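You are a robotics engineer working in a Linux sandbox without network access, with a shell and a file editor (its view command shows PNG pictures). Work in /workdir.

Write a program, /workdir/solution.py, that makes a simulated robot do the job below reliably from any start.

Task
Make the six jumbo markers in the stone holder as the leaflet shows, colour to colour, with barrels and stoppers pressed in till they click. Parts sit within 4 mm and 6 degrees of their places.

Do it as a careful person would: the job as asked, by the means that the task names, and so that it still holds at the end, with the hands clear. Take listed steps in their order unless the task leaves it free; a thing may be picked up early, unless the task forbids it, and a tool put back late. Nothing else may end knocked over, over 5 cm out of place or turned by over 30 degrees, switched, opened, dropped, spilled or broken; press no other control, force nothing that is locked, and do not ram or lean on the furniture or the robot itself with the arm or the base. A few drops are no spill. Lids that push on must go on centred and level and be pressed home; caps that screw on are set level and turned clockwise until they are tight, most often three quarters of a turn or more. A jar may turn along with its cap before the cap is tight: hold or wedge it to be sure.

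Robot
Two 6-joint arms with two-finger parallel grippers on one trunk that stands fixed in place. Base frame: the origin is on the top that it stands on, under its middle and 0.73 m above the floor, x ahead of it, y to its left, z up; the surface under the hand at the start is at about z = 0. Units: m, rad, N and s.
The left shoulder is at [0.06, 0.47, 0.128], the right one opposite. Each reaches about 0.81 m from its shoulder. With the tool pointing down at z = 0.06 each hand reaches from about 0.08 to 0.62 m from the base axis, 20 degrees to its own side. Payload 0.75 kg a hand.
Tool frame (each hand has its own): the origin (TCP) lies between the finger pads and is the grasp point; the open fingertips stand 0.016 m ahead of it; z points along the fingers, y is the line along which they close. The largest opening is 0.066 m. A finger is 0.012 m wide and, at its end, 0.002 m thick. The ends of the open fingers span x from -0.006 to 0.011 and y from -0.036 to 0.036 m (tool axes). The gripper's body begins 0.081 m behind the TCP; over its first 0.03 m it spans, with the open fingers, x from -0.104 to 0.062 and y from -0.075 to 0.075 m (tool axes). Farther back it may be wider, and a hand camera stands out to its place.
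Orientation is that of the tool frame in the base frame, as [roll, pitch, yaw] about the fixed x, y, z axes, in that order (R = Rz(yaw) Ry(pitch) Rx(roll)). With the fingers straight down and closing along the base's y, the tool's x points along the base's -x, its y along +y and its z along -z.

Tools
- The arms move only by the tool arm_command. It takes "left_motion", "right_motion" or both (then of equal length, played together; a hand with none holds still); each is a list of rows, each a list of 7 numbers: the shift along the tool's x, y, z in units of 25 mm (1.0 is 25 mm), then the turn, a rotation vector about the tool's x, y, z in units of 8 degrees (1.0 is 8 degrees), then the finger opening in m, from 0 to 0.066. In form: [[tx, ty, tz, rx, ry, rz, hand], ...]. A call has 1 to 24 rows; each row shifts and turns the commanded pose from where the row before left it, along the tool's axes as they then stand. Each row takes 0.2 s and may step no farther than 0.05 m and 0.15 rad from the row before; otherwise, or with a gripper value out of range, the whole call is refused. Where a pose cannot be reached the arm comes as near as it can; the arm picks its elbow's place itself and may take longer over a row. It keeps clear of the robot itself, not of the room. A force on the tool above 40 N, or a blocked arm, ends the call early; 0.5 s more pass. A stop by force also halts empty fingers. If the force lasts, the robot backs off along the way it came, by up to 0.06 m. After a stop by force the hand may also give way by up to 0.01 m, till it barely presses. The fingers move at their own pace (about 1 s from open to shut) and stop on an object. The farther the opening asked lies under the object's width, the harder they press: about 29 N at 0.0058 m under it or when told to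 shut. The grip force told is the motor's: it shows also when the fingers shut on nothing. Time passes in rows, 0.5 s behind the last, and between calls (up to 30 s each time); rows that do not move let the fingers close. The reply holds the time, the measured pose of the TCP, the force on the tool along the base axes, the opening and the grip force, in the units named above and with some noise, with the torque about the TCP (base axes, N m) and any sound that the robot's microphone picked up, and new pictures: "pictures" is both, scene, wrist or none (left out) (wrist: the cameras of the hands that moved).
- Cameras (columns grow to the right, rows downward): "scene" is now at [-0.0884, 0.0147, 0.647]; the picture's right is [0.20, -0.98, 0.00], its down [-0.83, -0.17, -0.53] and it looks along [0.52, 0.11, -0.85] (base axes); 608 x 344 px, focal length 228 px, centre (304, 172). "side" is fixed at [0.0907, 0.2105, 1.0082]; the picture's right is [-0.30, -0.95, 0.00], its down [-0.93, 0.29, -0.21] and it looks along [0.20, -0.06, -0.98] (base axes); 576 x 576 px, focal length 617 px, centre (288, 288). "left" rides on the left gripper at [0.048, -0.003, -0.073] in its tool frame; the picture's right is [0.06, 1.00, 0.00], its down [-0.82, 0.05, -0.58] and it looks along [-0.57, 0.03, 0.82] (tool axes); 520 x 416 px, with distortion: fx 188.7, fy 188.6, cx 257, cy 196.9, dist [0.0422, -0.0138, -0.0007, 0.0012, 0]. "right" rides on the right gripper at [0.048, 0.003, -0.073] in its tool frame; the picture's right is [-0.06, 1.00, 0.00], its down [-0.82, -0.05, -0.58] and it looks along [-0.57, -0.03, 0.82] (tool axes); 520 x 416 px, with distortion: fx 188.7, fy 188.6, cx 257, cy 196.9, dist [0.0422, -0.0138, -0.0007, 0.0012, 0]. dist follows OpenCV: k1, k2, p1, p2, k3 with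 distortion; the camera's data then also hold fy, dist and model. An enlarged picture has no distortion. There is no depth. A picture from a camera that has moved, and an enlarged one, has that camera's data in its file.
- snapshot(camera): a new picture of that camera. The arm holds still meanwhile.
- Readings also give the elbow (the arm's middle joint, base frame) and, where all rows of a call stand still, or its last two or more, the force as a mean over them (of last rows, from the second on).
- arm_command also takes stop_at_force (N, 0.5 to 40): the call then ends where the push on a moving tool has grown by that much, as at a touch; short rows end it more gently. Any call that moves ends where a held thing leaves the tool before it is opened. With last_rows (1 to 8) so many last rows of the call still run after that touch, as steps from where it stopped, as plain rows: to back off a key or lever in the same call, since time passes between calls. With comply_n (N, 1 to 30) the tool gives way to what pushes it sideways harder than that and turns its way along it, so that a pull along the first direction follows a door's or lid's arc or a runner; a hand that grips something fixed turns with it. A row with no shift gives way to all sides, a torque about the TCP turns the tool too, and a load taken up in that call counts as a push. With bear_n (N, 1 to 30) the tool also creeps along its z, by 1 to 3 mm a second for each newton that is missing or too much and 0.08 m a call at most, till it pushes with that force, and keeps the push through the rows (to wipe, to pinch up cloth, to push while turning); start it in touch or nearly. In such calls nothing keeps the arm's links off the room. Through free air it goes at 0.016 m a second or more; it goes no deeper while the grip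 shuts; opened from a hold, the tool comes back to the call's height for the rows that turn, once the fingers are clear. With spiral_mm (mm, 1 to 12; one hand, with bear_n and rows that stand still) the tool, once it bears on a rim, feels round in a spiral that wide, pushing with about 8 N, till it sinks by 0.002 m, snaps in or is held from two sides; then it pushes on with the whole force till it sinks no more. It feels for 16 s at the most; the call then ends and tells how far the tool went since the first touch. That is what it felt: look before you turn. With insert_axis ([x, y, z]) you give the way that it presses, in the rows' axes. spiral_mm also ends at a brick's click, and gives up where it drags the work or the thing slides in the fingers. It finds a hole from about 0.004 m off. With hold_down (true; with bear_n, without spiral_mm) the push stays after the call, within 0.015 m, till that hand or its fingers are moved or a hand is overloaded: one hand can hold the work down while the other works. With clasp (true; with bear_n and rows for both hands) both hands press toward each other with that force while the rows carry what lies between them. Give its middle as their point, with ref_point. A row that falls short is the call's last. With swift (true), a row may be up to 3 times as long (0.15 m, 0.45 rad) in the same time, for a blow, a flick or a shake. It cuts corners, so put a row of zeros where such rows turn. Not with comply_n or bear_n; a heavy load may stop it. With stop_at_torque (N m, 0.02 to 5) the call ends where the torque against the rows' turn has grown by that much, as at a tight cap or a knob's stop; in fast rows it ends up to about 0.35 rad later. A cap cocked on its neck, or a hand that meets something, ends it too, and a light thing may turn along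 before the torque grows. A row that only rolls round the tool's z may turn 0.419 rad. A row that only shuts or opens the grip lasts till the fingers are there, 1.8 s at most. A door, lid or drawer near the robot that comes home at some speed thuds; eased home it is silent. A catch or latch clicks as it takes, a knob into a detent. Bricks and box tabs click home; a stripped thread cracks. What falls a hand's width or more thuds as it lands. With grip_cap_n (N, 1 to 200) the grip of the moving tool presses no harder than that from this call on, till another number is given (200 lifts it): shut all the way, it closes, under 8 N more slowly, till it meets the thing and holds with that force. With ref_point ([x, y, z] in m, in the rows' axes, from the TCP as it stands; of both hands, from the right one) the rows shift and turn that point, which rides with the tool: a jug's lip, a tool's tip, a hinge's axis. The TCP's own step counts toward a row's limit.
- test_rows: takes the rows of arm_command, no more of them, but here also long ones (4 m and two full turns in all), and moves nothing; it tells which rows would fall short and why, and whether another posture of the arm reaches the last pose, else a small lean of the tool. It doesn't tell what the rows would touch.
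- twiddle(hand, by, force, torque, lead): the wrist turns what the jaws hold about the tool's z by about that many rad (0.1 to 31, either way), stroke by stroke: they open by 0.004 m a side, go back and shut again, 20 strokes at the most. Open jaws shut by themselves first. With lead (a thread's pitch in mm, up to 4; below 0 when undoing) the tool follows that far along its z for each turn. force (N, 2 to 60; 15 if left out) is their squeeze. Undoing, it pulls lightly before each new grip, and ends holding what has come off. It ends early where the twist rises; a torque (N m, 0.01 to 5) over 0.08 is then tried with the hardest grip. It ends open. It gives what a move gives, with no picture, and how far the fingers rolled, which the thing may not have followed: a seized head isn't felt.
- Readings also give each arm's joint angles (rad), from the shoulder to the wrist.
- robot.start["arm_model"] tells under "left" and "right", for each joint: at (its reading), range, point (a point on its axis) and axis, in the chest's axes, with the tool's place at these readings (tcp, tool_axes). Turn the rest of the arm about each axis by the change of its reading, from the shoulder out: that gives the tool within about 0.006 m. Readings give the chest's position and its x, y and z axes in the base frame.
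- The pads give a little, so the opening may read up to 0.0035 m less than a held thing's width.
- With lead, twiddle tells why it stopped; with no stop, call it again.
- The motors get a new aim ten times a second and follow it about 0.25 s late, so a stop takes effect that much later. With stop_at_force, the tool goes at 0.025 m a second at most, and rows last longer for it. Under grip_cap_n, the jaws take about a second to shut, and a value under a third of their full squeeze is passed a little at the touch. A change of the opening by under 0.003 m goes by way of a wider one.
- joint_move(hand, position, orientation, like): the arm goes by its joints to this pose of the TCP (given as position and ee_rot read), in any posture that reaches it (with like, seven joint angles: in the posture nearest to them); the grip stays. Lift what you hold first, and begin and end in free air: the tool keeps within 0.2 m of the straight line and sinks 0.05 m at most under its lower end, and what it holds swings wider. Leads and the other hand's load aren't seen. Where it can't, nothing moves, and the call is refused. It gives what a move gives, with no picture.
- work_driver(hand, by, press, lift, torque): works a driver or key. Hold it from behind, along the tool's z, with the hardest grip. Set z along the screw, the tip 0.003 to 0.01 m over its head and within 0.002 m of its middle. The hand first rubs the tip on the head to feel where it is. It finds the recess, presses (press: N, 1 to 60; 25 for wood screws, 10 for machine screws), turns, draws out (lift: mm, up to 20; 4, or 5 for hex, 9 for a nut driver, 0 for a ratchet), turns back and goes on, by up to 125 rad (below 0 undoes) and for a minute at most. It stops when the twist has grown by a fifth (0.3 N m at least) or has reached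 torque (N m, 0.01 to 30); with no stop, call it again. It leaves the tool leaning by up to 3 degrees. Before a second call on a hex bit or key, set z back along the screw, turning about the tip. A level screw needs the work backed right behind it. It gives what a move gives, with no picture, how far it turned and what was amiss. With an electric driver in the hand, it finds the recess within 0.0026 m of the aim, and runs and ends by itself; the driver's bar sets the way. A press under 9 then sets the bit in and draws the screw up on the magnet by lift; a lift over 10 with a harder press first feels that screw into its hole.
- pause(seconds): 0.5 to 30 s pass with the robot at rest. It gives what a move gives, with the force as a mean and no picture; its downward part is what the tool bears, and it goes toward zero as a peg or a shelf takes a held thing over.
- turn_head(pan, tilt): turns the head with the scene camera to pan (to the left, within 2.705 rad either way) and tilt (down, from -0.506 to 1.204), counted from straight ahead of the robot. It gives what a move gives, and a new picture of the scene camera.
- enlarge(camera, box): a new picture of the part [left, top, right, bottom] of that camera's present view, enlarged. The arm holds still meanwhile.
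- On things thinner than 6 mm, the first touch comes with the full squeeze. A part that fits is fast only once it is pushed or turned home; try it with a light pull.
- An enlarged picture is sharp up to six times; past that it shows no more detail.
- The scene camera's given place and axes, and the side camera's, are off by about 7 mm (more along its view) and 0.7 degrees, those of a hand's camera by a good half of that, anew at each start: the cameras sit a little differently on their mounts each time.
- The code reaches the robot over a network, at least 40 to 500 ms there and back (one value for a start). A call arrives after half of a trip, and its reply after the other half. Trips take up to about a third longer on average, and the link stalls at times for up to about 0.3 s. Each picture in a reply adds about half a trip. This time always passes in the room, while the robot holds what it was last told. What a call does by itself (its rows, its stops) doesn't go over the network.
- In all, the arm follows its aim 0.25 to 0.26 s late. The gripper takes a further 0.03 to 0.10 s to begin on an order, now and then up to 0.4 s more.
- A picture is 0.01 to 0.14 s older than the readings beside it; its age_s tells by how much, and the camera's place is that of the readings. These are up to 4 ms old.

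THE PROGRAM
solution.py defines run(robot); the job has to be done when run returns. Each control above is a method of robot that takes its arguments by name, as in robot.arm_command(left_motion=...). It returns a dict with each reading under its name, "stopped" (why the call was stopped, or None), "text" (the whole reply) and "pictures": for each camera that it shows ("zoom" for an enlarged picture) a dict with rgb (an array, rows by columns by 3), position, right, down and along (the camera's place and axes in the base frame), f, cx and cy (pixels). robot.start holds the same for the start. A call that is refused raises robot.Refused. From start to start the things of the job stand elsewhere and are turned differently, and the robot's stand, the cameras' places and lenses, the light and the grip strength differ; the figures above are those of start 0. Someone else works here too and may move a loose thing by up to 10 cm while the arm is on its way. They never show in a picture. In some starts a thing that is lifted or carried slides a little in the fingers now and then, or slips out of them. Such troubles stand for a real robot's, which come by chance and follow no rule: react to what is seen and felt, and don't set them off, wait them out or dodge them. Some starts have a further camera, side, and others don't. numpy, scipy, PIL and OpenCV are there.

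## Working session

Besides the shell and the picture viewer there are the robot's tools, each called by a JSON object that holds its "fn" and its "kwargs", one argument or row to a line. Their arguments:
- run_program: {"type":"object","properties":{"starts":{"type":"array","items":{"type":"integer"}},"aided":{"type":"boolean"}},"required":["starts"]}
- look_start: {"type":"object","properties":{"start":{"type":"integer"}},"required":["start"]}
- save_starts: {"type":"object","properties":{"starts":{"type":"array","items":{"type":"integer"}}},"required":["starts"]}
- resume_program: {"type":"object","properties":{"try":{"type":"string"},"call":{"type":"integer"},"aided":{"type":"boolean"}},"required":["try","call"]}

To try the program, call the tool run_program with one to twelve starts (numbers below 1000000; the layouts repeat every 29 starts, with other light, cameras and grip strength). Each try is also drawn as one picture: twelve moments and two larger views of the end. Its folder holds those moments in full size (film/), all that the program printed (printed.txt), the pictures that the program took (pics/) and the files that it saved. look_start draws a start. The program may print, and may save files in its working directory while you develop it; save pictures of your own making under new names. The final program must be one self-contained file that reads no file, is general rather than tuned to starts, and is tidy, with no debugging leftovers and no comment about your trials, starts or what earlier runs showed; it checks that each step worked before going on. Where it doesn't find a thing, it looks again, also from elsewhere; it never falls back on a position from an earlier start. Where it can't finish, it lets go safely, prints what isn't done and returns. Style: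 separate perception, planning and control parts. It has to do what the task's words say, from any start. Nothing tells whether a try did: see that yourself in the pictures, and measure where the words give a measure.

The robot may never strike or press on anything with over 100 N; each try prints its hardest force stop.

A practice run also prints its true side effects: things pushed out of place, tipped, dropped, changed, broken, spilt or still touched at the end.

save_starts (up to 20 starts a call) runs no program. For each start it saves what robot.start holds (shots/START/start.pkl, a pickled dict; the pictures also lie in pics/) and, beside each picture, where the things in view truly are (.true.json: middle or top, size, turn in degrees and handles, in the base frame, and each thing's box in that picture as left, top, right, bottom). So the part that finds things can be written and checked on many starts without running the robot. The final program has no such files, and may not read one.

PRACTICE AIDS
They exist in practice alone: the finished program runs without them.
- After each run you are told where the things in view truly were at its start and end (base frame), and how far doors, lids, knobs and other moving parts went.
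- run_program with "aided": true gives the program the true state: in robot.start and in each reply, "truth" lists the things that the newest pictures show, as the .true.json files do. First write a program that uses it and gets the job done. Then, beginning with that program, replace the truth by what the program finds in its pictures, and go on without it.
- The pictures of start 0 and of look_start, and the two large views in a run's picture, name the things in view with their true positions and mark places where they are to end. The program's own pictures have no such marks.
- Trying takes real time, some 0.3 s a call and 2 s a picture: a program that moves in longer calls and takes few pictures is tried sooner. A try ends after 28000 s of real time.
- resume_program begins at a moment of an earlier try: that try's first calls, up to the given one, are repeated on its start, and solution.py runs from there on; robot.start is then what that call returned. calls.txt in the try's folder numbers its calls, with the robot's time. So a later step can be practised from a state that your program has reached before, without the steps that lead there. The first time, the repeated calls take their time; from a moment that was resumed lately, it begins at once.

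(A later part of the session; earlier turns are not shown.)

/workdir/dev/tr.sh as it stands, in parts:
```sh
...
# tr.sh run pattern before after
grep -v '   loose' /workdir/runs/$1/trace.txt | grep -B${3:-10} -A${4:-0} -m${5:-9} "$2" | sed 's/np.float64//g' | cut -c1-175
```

```bash
cd /workdir; awk '/TAKE orange barrel/{n++} n>=1 && n<=2' runs/027_start2039/trace.txt | grep -v '   loose' | sed 's/np.float64//g; s/  */ /g' | cut -c1-160 | head -135
```

```text
TAKE orange barrel left 0.9 [0.19 0.37 0.14] [0. 0. 1.]
 [l #59 t=83.8 n=1 p=[279.1 149.1 196. ] e=[-0.8 1.1 -6.55] a=0.8 f=[ 0.6 -1.1 -3. ] w=33.7] 
 [l #60 t=88.3 n=19 p=[188.4 384.8 204.1] e=[1.64 0.38 1.56] a=0.8 f=[2.5 0. 1. ] w=33.7] 
 LOOK #61 left span 0.016
 locate barrel rack 428 0.89 [-0.53 3.9 0.04] [-0.33 0.21 -0.33] 1
 offset left [-0.37 -5.12 2.14] [ 2.25 -1.74 1.85]
 measure orange barrel 138 0.98 [-0.07 0.19 0.02] [-0. -0. 1.]
 [l #62 t=90.8 n=2 p=[186.3 377.1 203.5] e=[-1.52 0.68 -0.56] a=0.7 f=[ 0.4 -0.3 -0.2] w=33.7] 
 [l #63 t=91.7 n=1 p=[188.8 376.3 185.7] e=[ 0.98 -0.12 3.83] a=1.1 f=[-0.5 0.3 2.4] w=33.7] 
 LOOK #64 left span 0.006
 locate barrel rack 447 0.9 [ 0.06 0.73 -0.63] [0.06 0.13 0.17] 1
 offset left [-0.25 -4.32 1.43] [ 2.31 -1.67 1.65]
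 measure orange barrel 158 0.97 [0.03 0.41 0.01] [-0. 0. 1.]
 [l #65 t=94.2 n=1 p=[188.5 375.9 168.3] e=[ 1.69 -0.33 2.93] a=1.1 f=[0.1 1.3 2.7] w=33.7] 
 [l #66 t=95.0 n=1 p=[187.1 375.4 161.1] e=[ 0.66 -0.91 2.72] a=1.0 f=[ 1.1 -0.5 2.2] w=33.7] 
 [l #67 t=95.9 n=1 p=[187.4 375.4 158. ] e=[ 0.62 -1.23 2.65] a=1.1 f=[0.1 0.5 2.5] w=33.7] 
 [l #68 t=96.7 n=1 p=[186.7 375.8 155.5] e=[-0.26 -1.16 2.15] a=1.0 f=[-0.5 -0.1 1.5] w=33.7] 
 lowered 0 [1.06 0.23 0.09]
 LOOK #69 left span 0.006
 locate barrel rack 393 0.89 [-0.24 -0.08 0.16] [-0.05 -0.02 0.16] 1
 offset left [-0.29 -4.45 1.65] [ 2.25 -1.72 1.5 ]
 measure orange barrel 165 0.94 [-0.08 0.02 0. ] [-0. 0. 1.]
 [l #70 t=99.3 n=1 p=[188.2 377. 142.4] e=[ 0.34 -0.32 2.32] a=0.9 f=[-0.6 -0.1 2.5] w=33.7] 
 [l #71 t=100.1 n=1 p=[188.1 376.6 136.4] e=[ 0.49 -0.3 2.39] a=0.9 f=[0.2 0.4 2.5] w=33.7] 
 [l #72 t=101.0 n=1 p=[188. 376.6 133.6] e=[ 0.58 -0.09 2.35] a=0.9 f=[-0.8 -0.9 3.2] w=33.7] 
 [l #73 t=101.9 n=1 p=[187.6 375.9 131.5] e=[ 0.33 -0.58 2.25] a=0.9 f=[0.5 0.4 2.5] w=33.7] 
 lowered 0 [ 0.11 0.28 -0.13]
 [l #74 t=103.2 n=1 p=[187.5 376.1 130.4] e=[ 0.23 -0.38 1.15] a=0.7 f=[-0.5 1. 1.1] w=17.8] 
 took orange barrel [-5.16 0.13 -4.17] 17.73072467549718 [-0.3 -0.01 -0.95]
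 [l #75 t=104.0 n=1 p=[188.5 374.7 139.6] e=[-1.19 -0. -3.65] a=0.6 f=[ 0.2 0.4 -4.4] w=17.8] 
 [l #76 t=104.8 n=1 p=[186.7 374.5 151.3] e=[-2.29 -1.18 -3.95] a=0.7 f=[ 0.6 -0.7 -3.1] w=17.8] 
 [l #77 t=105.7 n=1 p=[186.9 376.7 163.5] e=[-2.65 -0.1 -3.75] a=0.9 f=[ 0.6 -0.8 -2.8] w=17.8] 
PUT orange barrel left 0.6 final
 [l #78 t=107.5 n=5 p=[184.5 380. 287.5] e=[-2.4 3.3 -3.19] a=0.5 f=[-0.7 0.1 -4. ] w=17.8] 
 [l #79 t=112.9 n=45 p=[282.5 264.6 331.8] e=[ 12.6 178.18 41.01] a=68.0 f=[-2.5 3.1 -4.2] w=17.8] 
 [l #80 t=117.8 n=45 p=[268.8 87.2 292.8] e=[-1.1 0.78 2.01] a=0.5 f=[-3. 8.5 -4.9] w=17.8] 
 [l #81 t=119.0 n=3 p=[270.6 84.5 211.2] e=[ 0.7 -1.92 -4.59] a=0.9 f=[ 3.5 -8.4 1.8] w=17.8] 
 LOOK #82 left span 0.016
 held kept orange barrel 148 0.93 [-4.86 -0.08 -4.3 ] 18.02 [ 35.36 0.88 119.32]
 locate holder 182 0.92 [ 0.5 -4.24 -1.18] [ 0.69 -0.23 -0.11] 1
 offset left [ 0.41 -1.32 0.22] [-2.32 0.38 2.07]
 [l #83 t=121.2 n=2 p=[281.1 103. 206.3] e=[-0.88 -2.52 -4.86] a=0.9 f=[ 2.5 -7.5 2.2] w=17.8] 
 [l #84 t=122.0 n=1 p=[281.6 103.3 199.2] e=[-0.38 -2.22 -2.65] a=0.8 f=[ 2.7 -7.5 1.6] w=17.8] 
 LOOK #85 left span 0.006
 held kept orange barrel 153 0.96 [-4.9 -0.07 -4.23] 18.04 [ 35.37 0.88 119.37]
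 locate holder 218 0.95 [-0.25 -0.29 0.74] [-0.14 0.06 0.09] 1
 offset left [ 0.01 -1.69 0.8 ] [-2.32 0.52 1.97]
 [l #86 t=124.1 n=1 p=[281.9 104.8 184.4] e=[-0.85 -1.9 -3.77] a=0.8 f=[ 2.4 -7.8 0.6] w=17.8] 
 [l #87 t=124.9 n=1 p=[282.5 104.3 181.4] e=[-0.63 -2.23 -1.24] a=0.6 f=[ 1.4 -5.9 1.5] w=17.8] 
 [l #88 t=125.8 n=1 p=[282.9 104.7 177.1] e=[-0.14 -2.19 -1.65] a=0.6 f=[ 2.7 -6. 1.8] w=17.8] 
 [l #89 t=126.6 n=1 p=[282.6 105.4 174.2] e=[-0.16 -1.66 -2.55] a=0.6 f=[ 2.1 -6. 0.8] w=17.8] 
 lowered 0 [-0.27 -0.37 0.13]
 LOOK #90 left span 0.006
 held kept orange barrel 139 0.95 [-4.9 -0.08 -4.23] 18.05 [ 35.37 0.88 119.37]
 locate holder 206 0.93 [ 0.5 -0.11 -0.37] [ 0.11 -0.14 0.18] 1
 offset left [ 0.5 -1.57 0.61] [-2.34 0.35 1.79]
 [l #91 t=128.6 n=1 p=[282.7 105.6 171.8] e=[ 0.89 -0.8 -1.54] a=0.5 f=[ 2.6 -5.3 0.2] w=17.8] 
 [l #92 t=129.4 n=1 p=[282.5 105.3 171. ] e=[ 1.88 -0.4 -0.25] a=0.4 f=[ 2.5 -3.8 1.2] w=17.8] 
 [l #93 t=130.3 n=1 p=[280.9 104.7 169.2] e=[ 1.33 -0.87 -0.05] a=0.4 f=[ 2.2 -4.4 0.9] w=17.8] 
 lowered 0 [ 0.34 0.53 -1.19]
 depth -2.7 push -1.1 tip [-0.34 -0.53 2.69] top [-0.99 -1.01 2.69]
 [l #94 t=131.1 n=1 p=[280.7 104.7 167.6] e=[ 0.96 -1.13 1.35] a=0.4 f=[ 2.2 -4.3 2.2] w=17.8] 
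 depth -1.1 push 0.2 tip [-0.27 -0.58 1.1 ] top [-1.2 -1.01 1.09]
 [l #95 t=132.1 n=1 p=[280.8 104.7 164.9] e=[ 0.92 -1.42 1.65] a=0.3 f=[ 1.2 -4.1 1.5] w=17.8] 
 depth 1.6 push -0.5 tip [-0.33 -0.78 -1.61] top [-1.09 -1.01 -1.61]
 [l #96 t=132.9 n=1 p=[280.5 105.3 161.8] e=[ 0.42 -1.22 1.55] a=0.4 f=[ 1.2 -3.8 1.6] w=17.8] 
 depth 4.7 push -0.4 tip [-0.63 -0.18 -4.71] top [-1.39 -0.41 -4.71]
 [l #97 t=133.8 n=1 p=[280.4 105.6 157.6] e=[-0.1 -1.04 2.35] a=0.4 f=[ 0.7 -3. 2.5] w=17.8] 
 depth 8.9 push 0.5 tip [-0.73 0.12 -8.91] top [-1.49 -0.11 -8.91]
 [l #98 t=134.6 n=1 p=[280.4 105.7 153.9] e=[-0.66 -0.94 3.65] a=0.4 f=[ 0.9 -3.5 5.7] w=17.8] 
 depth 12.6 push 3.7 tip [ -0.69 -0.13 -12.61] top [ -1.49 -0. -12.61]
 [l #99 t=135.5 n=1 p=[280.7 105.3 152.1] e=[-1.52 -1.33 6.85] a=0.9 f=[-0.8 1.2 3.5] w=17.8] 
 depth 14.4 push 1.5 tip [ -0.42 -1.15 -14.41] top [ -1.19 -0.38 -14.41]
 [l #100 t=136.3 n=1 p=[281.3 105.3 148.5] e=[-1.45 -1.59 8.25] a=0.6 f=[-1.6 0.2 5.1] w=17.8] 
 depth 18.0 push 3.1 tip [ -0.18 -1.02 -18.01] top [ -0.58 -0.38 -18.02]
 [l #101 t=137.1 n=1 p=[282.1 105. 145.7] e=[-1.13 -2.28 10.46] a=1.3 f=[-1.1 -0.5 9.7] w=17.9] 
 depth 20.8 push 7.7 tip [ 1.36 -1.74 -20.8 ] top [ 0.2 -0.67 -20.81]
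 [l #102 t=138.0 n=1 p=[282.2 105.6 142.1] e=[-0.72 -2.4 11.85] a=1.4 f=[-0.4 -0.5 10. ] w=17.8] 
 depth 24.4 push 8.0 tip [ 1.54 -0.23 -24.4 ] top [ 0.29 -0.09 -24.41]
 [l #103 t=138.8 n=1 p=[282.1 105.4 137.3] e=[-0.41 -2.7 12.05] a=1.5 f=[-1.4 1.7 9.2] w=17.8] 
 depth 29.2 push 7.2 tip [ 1.23 -0.11 -29.2 ] top [ 0.2 -0.3 -29.21]
 [l #104 t=139.7 n=1 p=[282.7 105.1 135.1] e=[ 0.49 -3.26 14.84] a=1.7 f=[-0.6 -2.1 16.4] w=17.9] 
 depth 31.4 push 14.4 tip [ 2.49 0.03 -31.39] top [ 0.78 -0.62 -31.4 ]
 [l #105 t=140.5 n=1 p=[282.6 105.1 132.7] e=[ 1.31 -3.74 17.42] a=2.0 f=[-1. -1.3 17.6] w=17.9] 
 depth 33.8 push 15.6 tip [ 2.24 -0.18 -33.79] top [ 0.69 -0.62 -33.8 ]
 [l #106 t=141.4 n=1 p=[282.2 105. 128.7] e=[ 1.75 -4.32 18.39] a=2.2 f=[-1.6 0. 17.5] w=17.9] 
 depth 37.8 push 15.5 tip [ 1.15 -0.38 -37.81] top [ 0.31 -0.71 -37.81]
 [l #107 t=142.2 n=1 p=[282. 105.1 123.6] e=[ 1.94 -4.81 18.29] a=2.5 f=[-0.5 -1.1 17.8] w=17.8] 
 depth 42.9 push 15.8 tip [ 0.72 -0.59 -42.91] top [ 0.12 -0.61 -42.91]
 [l #108 t=143.7 n=4 p=[282.1 105.1 123.5] e=[-0.12 -1.53 6.75] a=0.8 f=[-0.7 -1.6 10.3] w=17.7] 
 depth 43.0 push 8.3 tip [ 0.82 -0.59 -43.01] top [ 0.21 -0.61 -43.01]
 [l #109 t=144.5 n=1 p=[282.1 105. 123.5] e=[-0.12 -1.63 6.75] a=0.8 f=[-0.5 -1. 9.1] w=17.7] 
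 depth 43.0 push 7.1 tip [ 1.01 -0.83 -43.01] top [ 0.21 -0.7 -43.01]
 [l #110 t=145.4 n=1 p=[282.1 105. 123.5] e=[-0.12 -1.63 6.75] a=0.8 f=[-1.1 -1.6 8.2] w=17.7] 
 [l #111 t=146.4 n=1 p=[282.3 104.7 122.7] e=[ 0.08 -1.93 5.95] a=0.5 f=[-1.3 0.7 1.3] w=33.3] 
 [l #112 t=147.4 n=2 p=[282.3 105.7 161.7] e=[ 0.08 -0.93 -8. ] a=1.2 f=[ 0.8 -1.2 -2.9] w=33.3] 
 LOOK #113 left span 0.006
 locate holder 219 0.94 [-0.37 0.16 0.57] [ 0.01 -0. -0.06] 1
 offset left [ 0.18 -1.44 1.2 ] [-2.33 0.34 1.84]
 measure orange barrel 136 0.96 [-0.11 -0.68 -0.19] [-0. -0. 1.]
 SEATED orange barrel [-62.32 -0.11 140.81] [ 0. -0. 1.]
CLICKS orange barrel [1, 0, 0, 0, 0, 0] False
TAKE orange barrel left 1.2 [0.28 0.1 0.14] [-0. -0. 1.]
 [l #114 t=151.0 n=2 p=[282.5 105.2 202.5] e=[ 0.2 -0.5 -6.43] a=0.6 f=[ 0.2 1. -1.8] w=33.3] 
 [l #115 t=152.1 n=2 p=[279.8 99.3 203. ] e=[ 1.38 -1.81 -5.92] a=0.8 f=[ 3.8 -7.9 1.2] w=33.3] 
 LOOK #116 left span 0.016
 locate holder 327 0.94 [ 0.25 -0.14 0.05] [ 0.28 -0. -0.2 ] 1
 offset left [ 0.52 -1.04 0.56] [-2.22 0.81 1.97]
 measure orange barrel 116 0.99 [ 0.3 0.34 -0.05] [0. 0. 1.]
 [l #117 t=154.4 n=1 p=[282.1 102.4 198.1] e=[ 0.38 -2.26 -4.87] a=1.0 f=[ 3.1 -8.2 1. ] w=33.3] 
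 [l #118 t=155.3 n=1 p=[282.5 102.7 185. ] e=[ 0.78 -1.96 -3.33] a=0.7 f=[ 3.1 -6.8 0.9] w=33.3] 
 LOOK #119 left span 0.006
 locate holder 346 0.96 [-0.12 -0.4 -0.46] [ 0.05 -0.07 0.1 ] 1
 offset left [ 0.39 -1.3 0.2 ] [-2.24 0.72 1.87]
 measure orange barrel 132 0.99 [-0.08 -0.14 -0.05] [ 0. -0. 1.]
 [l #120 t=157.5 n=1 p=[281.3 104.1 171.5] e=[ 0.22 -2.47 -3.99] a=0.9 f=[ 3.6 -8.4 1.7] w=33.3] 
 [l #121 t=158.3 n=1 p=[280.9 105. 166.5] e=[-0.42 -1.9 -3.56] a=0.7 f=[ 2.8 -7.7 2. ] w=33.3] 
 [l #122 t=159.2 n=1 p=[280.5 105.7 163.7] e=[-1.27 -1.09 -3.69] a=0.7 f=[ 2.7 -7.2 0.9] w=33.3] 
 [l #123 t=160.0 n=1 p=[282. 105.5 163.5] e=[-0.94 -0.47 -1.89] a=0.4 f=[ 1.1 -3.9 0.6] w=33.3] 
 [l #124 t=160.9 n=1 p=[282.4 105.1 163.5] e=[-0.43 -0.54 0.11] a=0.3 f=[ 1.6 -4.1 1. ] w=33.3] 
 [l #125 t=161.7 n=1 p=[282.9 104.5 163. ] e=[ 0.39 -1.04 1.61] a=0.3 f=[ 1.3 -3.6 1.4] w=33.3] 
 [l #126 t=162.6 n=1 p=[282.1 105.5 159.3] e=[ 0.64 -0.44 -0.09] a=0.3 f=[ 2.3 -4.7 2.3] w=33.3] 
 lowered 0 [-0.35 -0.61 2.35]
 LOOK #127 left span 0.006
 locate holder 364 0.96 [ 0.11 0.26 -0.04] [ 0.01 -0.09 0.2 ] 1
 offset left [ 0.44 -0.87 0.24] [-2.25 0.65 1.67]
 measure orange barrel 140 0.99 [ 0.04 0.05 -0.09] [ 0. -0. 1.]
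 [l #128 t=165.0 n=1 p=[281.5 104.7 152.3] e=[ 0.37 -0.34 4.91] a=0.5 f=[ 1.4 -1.7 1.7] w=33.3] 
 [l #129 t=165.8 n=1 p=[281.4 104.3 145.5] e=[ 0.14 -0.61 6.26] a=0.9 f=[-1. 0.4 2.1] w=33.3] 
 [l #130 t=166.7 n=1 p=[281.5 104.7 140.9] e=[ 0.06 -0.3 6.07] a=0.7 f=[ 0.9 -0.4 3. ] w=33.3] 
 [l #131 t=167.5 n=1 p=[281.3 104.5 139. ] e=[-0.29 -0.37 6.17] a=0.7 f=[ 0.2 -0.1 1.6] w=33.3] 
 [l #132 t=168.4 n=1 p=[281.7 104. 137.7] e=[-0.13 -0.84 6.87] a=0.7 f=[-0.7 0.3 3.5] w=33.3] 
 lowered 0 [ 0.1 0.46 -0.22]
 [l #133 t=169.4 n=1 p=[281.6 104.5 136.2] e=[-0.23 -0.34 5.37] a=0.7 f=[ 0.3 -3.1 5.9] w=16.8] 
 took orange barrel [-5.4 -0.2 -4.42] 18.08021705171172 [-0.31 -0. -0.95]
```

```bash
cd /workdir; grep -E 'heard|TAKE|CLICKS' runs/027_start2039/trace.txt | sed 's/np.float64//g; s/  */ /g' | cut -c1-140 | head -24; grep -A8 -E '#133 ' runs/027_start2039/trace.txt | sed 's/np.float64//g; s/  */ /g' | cut -c1-140; cat runs/0*/trace.txt | grep -o 'heard: .*' | sort | uniq -c; awk '/TAKE red barrel/{n++} /TAKE orange barrel/{n=0} n' runs/027_start2039/trace.txt | tail -22 | sed 's/np.float64//g; s/  */ /g' | cut -c1-140
```

```text
TAKE red barrel left 0.2 [0.2 0.3 0.14] [0. 0. 1.]
 [l #54 t=76.5 n=1 p=[281.4 147.6 137.4] e=[ 1.07 -5.83 14.22] a=2.4 f=[ 0.2 -0.6 12.4] w=17.9] heard: snap
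CLICKS red barrel [1, 0, 0, 0, 0, 0] True
TAKE orange barrel left 0.9 [0.19 0.37 0.14] [0. 0. 1.]
CLICKS orange barrel [1, 0, 0, 0, 0, 0] False
TAKE orange barrel left 1.2 [0.28 0.1 0.14] [-0. -0. 1.]
 [l #136 t=171.9 n=1 p=[282.4 103. 159.9] e=[-0.78 -0.4 -8.93] a=1.0 f=[ 0.7 -1.4 -3.2] w=16.8] heard: pop
 [l #162 t=195.9 n=1 p=[281.5 105.3 135.8] e=[-0.77 -3.68 14.05] a=1.9 f=[-0.9 -2.3 15.4] w=16.9] heard: snap
CLICKS orange barrel [1, 0, 0, 0, 0, 0] False
TAKE orange barrel left 1.2 [0.28 0.1 0.14] [-0. 0. 1.]
 [l #186 t=221.0 n=1 p=[281.6 103.4 160.9] e=[-1.36 -0.61 -9.15] a=1.2 f=[ 0.2 -1.9 -3.2] w=16.8] heard: pop
 [l #212 t=245.1 n=1 p=[278.9 103.7 137.9] e=[-0.57 -3.17 15.14] a=1.7 f=[-2.1 -0.5 15.5] w=16.8] heard: snap
CLICKS orange barrel [1, 0, 0, 0, 0, 0] False
TAKE orange barrel left 1.2 [0.28 0.1 0.14] [-0. -0.01 1. ]
 [l #236 t=270.2 n=1 p=[280.1 104.1 160. ] e=[-0.99 -0.47 -9.3 ] a=1.2 f=[ 0.8 -1.8 -3.1] w=16.8] heard: pop
 [l #262 t=294.3 n=1 p=[278.9 105. 135.3] e=[-1.01 -2.77 13. ] a=1.9 f=[-2.3 2.2 11.6] w=16.7] heard: snap
CLICKS orange barrel [1, 0, 0, 0, 0, 0] False
TAKE orange barrel left 1.1 [0.28 0.1 0.14] [ 0. -0.01 1. ]
 [l #286 t=325.3 n=1 p=[280.2 104.1 160.3] e=[ 0.06 3.15 -9.16] a=1.2 f=[ 0.5 -1.6 -4. ] w=17.9] heard: pop
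 [l #312 t=350.7 n=1 p=[277.9 106.4 135.2] e=[-0.23 -6.49 15.78] a=2.4 f=[-1.4 -0.5 15.7] w=16.8] heard: snap
CLICKS orange barrel [1, 0, 0, 0, 0, 0] False
TAKE orange barrel left 1.2 [0.28 0.1 0.14] [ 0. -0. 1.]
 [l #337 t=381.4 n=1 p=[278.6 104.7 159.5] e=[-0.6 1.08 -9.41] a=1.2 f=[ 1. -1.8 -3.1] w=18.0] heard: pop
 [l #363 t=411.9 n=1 p=[276.7 106.6 138.6] e=[ 0.65 -5.61 13.43] a=2.1 f=[-0.9 -1.9 9.5] w=18.1] heard: snap
 [l #133 t=169.4 n=1 p=[281.6 104.5 136.2] e=[-0.23 -0.34 5.37] a=0.7 f=[ 0.3 -3.1 5.9] w=16.8] 
 took orange barrel [-5.4 -0.2 -4.42] 18.08021705171172 [-0.31 -0. -0.95]
 [l #134 t=170.2 n=1 p=[281.6 104. 140.5] e=[-1.79 1.72 -4.33] a=0.3 f=[-2.5 6.2 -9.7] w=16.8] 
 [l #135 t=171.1 n=1 p=[281.9 103.4 150.1] e=[-1.49 0.77 -6.73] a=0.8 f=[-1.3 2.2 -5.3] w=16.8] 
 [l #136 t=171.9 n=1 p=[282.4 103. 159.9] e=[-0.78 -0.4 -8.93] a=1.0 f=[ 0.7 -1.4 -3.2] w=16.8] heard: pop
 [l #137 t=172.8 n=1 p=[282. 103.8 172.5] e=[-0.62 -0.65 -8.33] a=0.9 f=[ 0. -1.7 -4. ] w=16.8] 
PUT orange barrel left 0.6 final
 [l #138 t=173.9 n=2 p=[281.8 103.6 211.7] e=[-0.2 -0.2 -3.77] a=0.6 f=[-0.9 1.9 -3.8] w=16.8] 
 [l #139 t=175.3 n=3 p=[269.7 90.7 218.5] e=[0.93 1.29 3.05] a=0.4 f=[-2.4 6.8 -3.2] w=16.8] 
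     69 heard: pop
   1056 heard: snap
      5 heard: snap stops so far: 1, the hardest at 40 N
      1 heard: snap stops so far: 1, the hardest at 47 N
     33 heard: thud
      1 heard: thud stops so far: 1, the hardest at 40 N
      1 heard: thud, thud
 depth 9.7 push -0.1 tip [-0.49 0.54 -9.69] top [-0.52 -0.33 -9.7 ]
 [l #49 t=72.3 n=1 p=[281.7 146.8 155.9] e=[ 0.92 -0.49 7.94] a=0.8 f=[-0.9 -0.4 5.7] w=17.9] 
 depth 12.5 push 3.3 tip [ 0.27 -1.1 -12.49] top [ -0.03 -1.52 -12.5 ]
 [l #50 t=73.2 n=1 p=[281.7 147.1 151.3] e=[ 0.96 -1.44 8.32] a=1.2 f=[-0.9 -0.2 4.3] w=17.9] 
 depth 17.1 push 1.9 tip [ 0.47 -1.12 -17.09] top [ -0.03 -1.21 -17.09]
 [l #51 t=74.0 n=1 p=[282. 146.5 148.4] e=[ 1.27 -2.64 10.42] a=1.6 f=[-0.2 -0.3 8.7] w=17.9] 
 depth 20.0 push 6.3 tip [ 1.22 -2.49 -19.99] top [ 0.25 -1.79 -19.99]
 [l #52 t=74.9 n=1 p=[281.8 146.5 146.5] e=[ 1.4 -4.33 13.45] a=2.1 f=[-0.2 -0.2 8.9] w=17.9] 
 depth 21.9 push 6.5 tip [ 0.64 -2.56 -21.89] top [ 0.06 -1.79 -21.89]
 [l #53 t=75.7 n=1 p=[281.6 147.3 141. ] e=[ 1.35 -5.24 12.86] a=2.3 f=[ 0.3 -0.6 9.3] w=17.9] 
 depth 27.4 push 6.9 tip [ -0.07 -0.89 -27.4 ] top [ -0.12 -1.01 -27.4 ]
 [l #54 t=76.5 n=1 p=[281.4 147.6 137.4] e=[ 1.07 -5.83 14.22] a=2.4 f=[ 0.2 -0.6 12.4] w=17.9] heard: snap
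 depth 31.0 push 10.0 tip [ -0.67 -0.38 -31. ] top [ -0.31 -0.72 -31. ]
 [l #55 t=77.6 n=2 p=[281.4 146.9 137.2] e=[ 0.66 -1.64 8.12] a=1.1 f=[0.6 1.2 7. ] w=17.9] 
 [l #56 t=79.5 n=1 p=[281.4 146.8 137.2] e=[ 0.66 -1.74 8.12] a=1.1 f=[ 1. -1.5 0. ] w=33.7] 
 [l #57 t=80.5 n=2 p=[279.9 148. 174.2] e=[-0.84 -0.54 -7.32] a=0.6 f=[ 0.5 -1.8 -3.5] w=33.7] 
 LOOK #58 left span 0.006
 locate holder 191 0.98 [-0.29 -0.03 0.87] [ 0.07 0.06 -0.14] 1
 offset left [ 0.65 -1.49 0.08] [1.77 1.51 0.95]
 measure red barrel 129 0.96 [-0.27 -0.98 -0.34] [-0. -0. 1.]
 SEATED red barrel [-104.02 -0.26 140.66] [ 0. -0. 1.]
CLICKS red barrel [1, 0, 0, 0, 0, 0] True
```

```bash
cd /workdir; awk '/TAKE green stopper/{n++} n==1' runs/027_start2026/trace.txt | grep -v '   loose' | sed 's/np.float64//g; s/  */ /g' | cut -c1-150 | head -112
```

```text
TAKE green stopper right 6.9 [ 0.45 -0.21 0.01] [ 0.99 -0.17 -0. ]
 [l #824 t=1244.3 n=3 p=[282.2 201.5 258.2] e=[ 0.9 0.4 -5.81] a=0.3 f=[ 1.3 -0.2 -2.7] w=33.8] 
 [l #825 t=1247.6 n=12 p=[329.4 460.7 264.2] e=[ 0.16 -1.93 -0.01] a=1.1 f=[3. 0.7 2.3] w=33.8] 
 [r #826 t=1251.3 n=13 p=[ 443.3 -201.5 268.2] e=[-2.59 -0.63 0.4 ] a=0.6 f=[-3.8 -5.3 -3.9] w=34.0] 
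 [r #827 t=1253.4 n=6 p=[ 446.4 -199.3 94.8] e=[0.51 1.57 5.71] a=0.6 f=[0.9 0.1 2.5] w=34.0] 
 LOOK #828 right span 0.016
 locate core rack 0 0.0 [0. 0. 0.] [0. 0. 0.] 1
 found green stopper 0.95 [0.95, 0.95, 0.95, 0.92, 0.7, 0.07]
 [r #829 t=1256.3 n=1 p=[ 453. -205.9 93.9] e=[-2.93 -0.32 -0.91] a=0.4 f=[-5.1 -3.1 0.4] w=34.0] 
 [r #830 t=1257.5 n=1 p=[ 456. -202.7 74.6] e=[0.07 2.88 5.66] a=0.7 f=[0.6 0.7 1.5] w=34.0] 
 LOOK #831 right span 0.006
 locate core rack 0 0.0 [0. 0. 0.] [0. 0. 0.] 1
 measure green stopper 71 0.93 [-0.78 0.38 -0.51] [ 0.99 -0.14 0.01]
 eased [0. 0.] 5.95798878670129 5.95798878670129
 [r #832 t=1259.7 n=1 p=[ 455. -205.5 56. ] e=[0.06 2.36 5.08] a=0.7 f=[1.3 0.5 2. ] w=34.0] 
 [r #833 t=1260.8 n=1 p=[ 454.7 -205.6 47.5] e=[-0.19 2.09 4.4 ] a=0.6 f=[0.8 1.2 3.1] w=34.0] 
 [r #834 t=1261.9 n=1 p=[ 455. -205.5 45.3] e=[0.02 1.95 5.34] a=0.7 f=[1.3 0.4 2. ] w=34.0] 
 [r #835 t=1263.0 n=1 p=[ 455.4 -205.1 42.6] e=[0.48 2.17 4.64] a=0.7 f=[0.1 0.7 2.9] w=34.0] 
 lowered 0 [-0.51 -0.04 -0.81]
 LOOK #836 right span 0.006
 locate core rack 0 0.0 [0. 0. 0.] [0. 0. 0.] 1
 measure green stopper 70 0.9 [-0.12 1.23 0.16] [ 0.99 -0.13 0.01]
 [r #837 t=1265.1 n=1 p=[ 455.1 -205.2 32.1] e=[0.81 1.03 4.08] a=0.6 f=[ 1.2 -0.9 2.3] w=34.0] 
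 [r #838 t=1266.2 n=1 p=[ 455.3 -204.5 27.9] e=[1.36 0.6 4.05] a=0.6 f=[1. 1.3 2. ] w=34.0] 
 [r #839 t=1267.3 n=1 p=[ 455.2 -204. 25.3] e=[1.56 0.82 3.45] a=0.6 f=[0.7 0.8 2.9] w=34.0] 
 lowered 0 [-0.5 0.06 -0.78]
 [r #840 t=1268.7 n=1 p=[ 455.1 -203.9 24.9] e=[1.46 0.92 3.05] a=0.6 f=[0.3 1.1 2.7] w=17.8] 
 took green stopper [-3.26 -0.03 13.6 ] 110.11273995331058 [-0.94 0.01 0.34]
PUT green stopper right 0.5 [0.22 0.02 0.01]
 [r #841 t=1270.2 n=3 p=[ 451.9 -205.4 76.5] e=[ -3.2 -1.5 -11.08] a=1.3 f=[-0.3 0.6 -3.6] w=17.8] 
 [r #842 t=1276.0 n=35 p=[321.4 -62.7 79.9] e=[ 80.59 -57.08 -7.48] a=47.1 f=[-4.7 -5.4 -1.1] w=17.8] 
 [r #843 t=1279.1 n=35 p=[242.2 -7.2 87.4] e=[ 1.39 -1.58 0.02] a=0.7 f=[-2.8 -7.7 -1. ] w=17.8] 
 LOOK #844 right span 0.016
 held kept green stopper 44 0.96 [-2.3 -0.03 12.95] 110.04 [17.43 -0.04 5.75]
 [r #845 t=1281.1 n=1 p=[218.9 16.8 86.3] e=[-0.42 0.97 -1.12] a=0.3 f=[-3.6 -7.1 -1.5] w=17.8] 
 [r #846 t=1282.4 n=2 p=[221. 18. 58.2] e=[1.68 2.17 3.95] a=0.6 f=[1.4 1.1 1.9] w=17.8] 
 LOOK #847 right span 0.016
 held kept green stopper 44 0.96 [-2.34 -0.05 12.99] 109.9 [17.41 0. 5.84]
 [r #848 t=1284.5 n=1 p=[220. 15.9 43.5] e=[2.27 2.09 4.06] a=0.6 f=[0. 1.8 3.4] w=17.8] 
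 [r #849 t=1285.5 n=1 p=[219.8 15.8 36.6] e=[2.46 2.06 3.88] a=0.6 f=[1.1 1.4 2.2] w=17.8] 
 [r #850 t=1286.7 n=1 p=[219.9 15.3 33.6] e=[2.85 1.59 3.8 ] a=0.6 f=[0.9 1. 2.8] w=17.8] 
 [r #851 t=1287.8 n=1 p=[219.7 15.1 31.8] e=[3. 1.17 4. ] a=0.6 f=[0.8 1. 3. ] w=17.8] 
 lowered 0 [-0.49 0.64 -0.52]
 [r #852 t=1289.0 n=1 p=[219.6 14.6 29.6] e=[2.9 0.67 3.8 ] a=0.6 f=[0.1 1.6 2.1] w=17.8] 
 [r #853 t=1290.2 n=1 p=[219.3 14.4 26.9] e=[2.6 0.47 3.1 ] a=0.4 f=[-0.2 -0.2 1.4] w=17.8] 
 [r #854 t=1291.3 n=1 p=[219.6 14.9 25.7] e=[2.9 0.97 3.9 ] a=0.6 f=[0.2 1.2 3.5] w=17.8] 
 [r #855 t=1292.4 n=1 p=[219.1 14.5 23.7] e=[2.4 0.57 3.9 ] a=0.6 f=[0.1 0.9 3. ] w=17.8] 
 [r #856 t=1293.5 n=1 p=[219. 14.3 21.6] e=[2.3 0.37 3.8 ] a=0.6 f=[1. 1.7 2. ] w=17.8] 
 [r #857 t=1294.6 n=1 p=[219. 14.4 20.8] e=[2.3 0.47 5. ] a=0.5 f=[ 0. -1.9 5.5] w=17.8] 
 [r #858 t=1295.8 n=1 p=[219. 14.6 20.7] e=[2.3 0.67 3.7 ] a=0.5 f=[-0.3 -1.9 3.6] w=17.8] 
 [r #859 t=1297.1 n=1 p=[218.7 14.1 19. ] e=[2. 0.17 2. ] a=0.3 f=[-1.6 -3.9 -0.6] w=33.7] 
 [r #860 t=1298.5 n=2 p=[217.3 10.7 48.5] e=[ 0.6 -3.23 -14. ] a=1.2 f=[ 1.4 -0.2 -3.3] w=33.7] 
```

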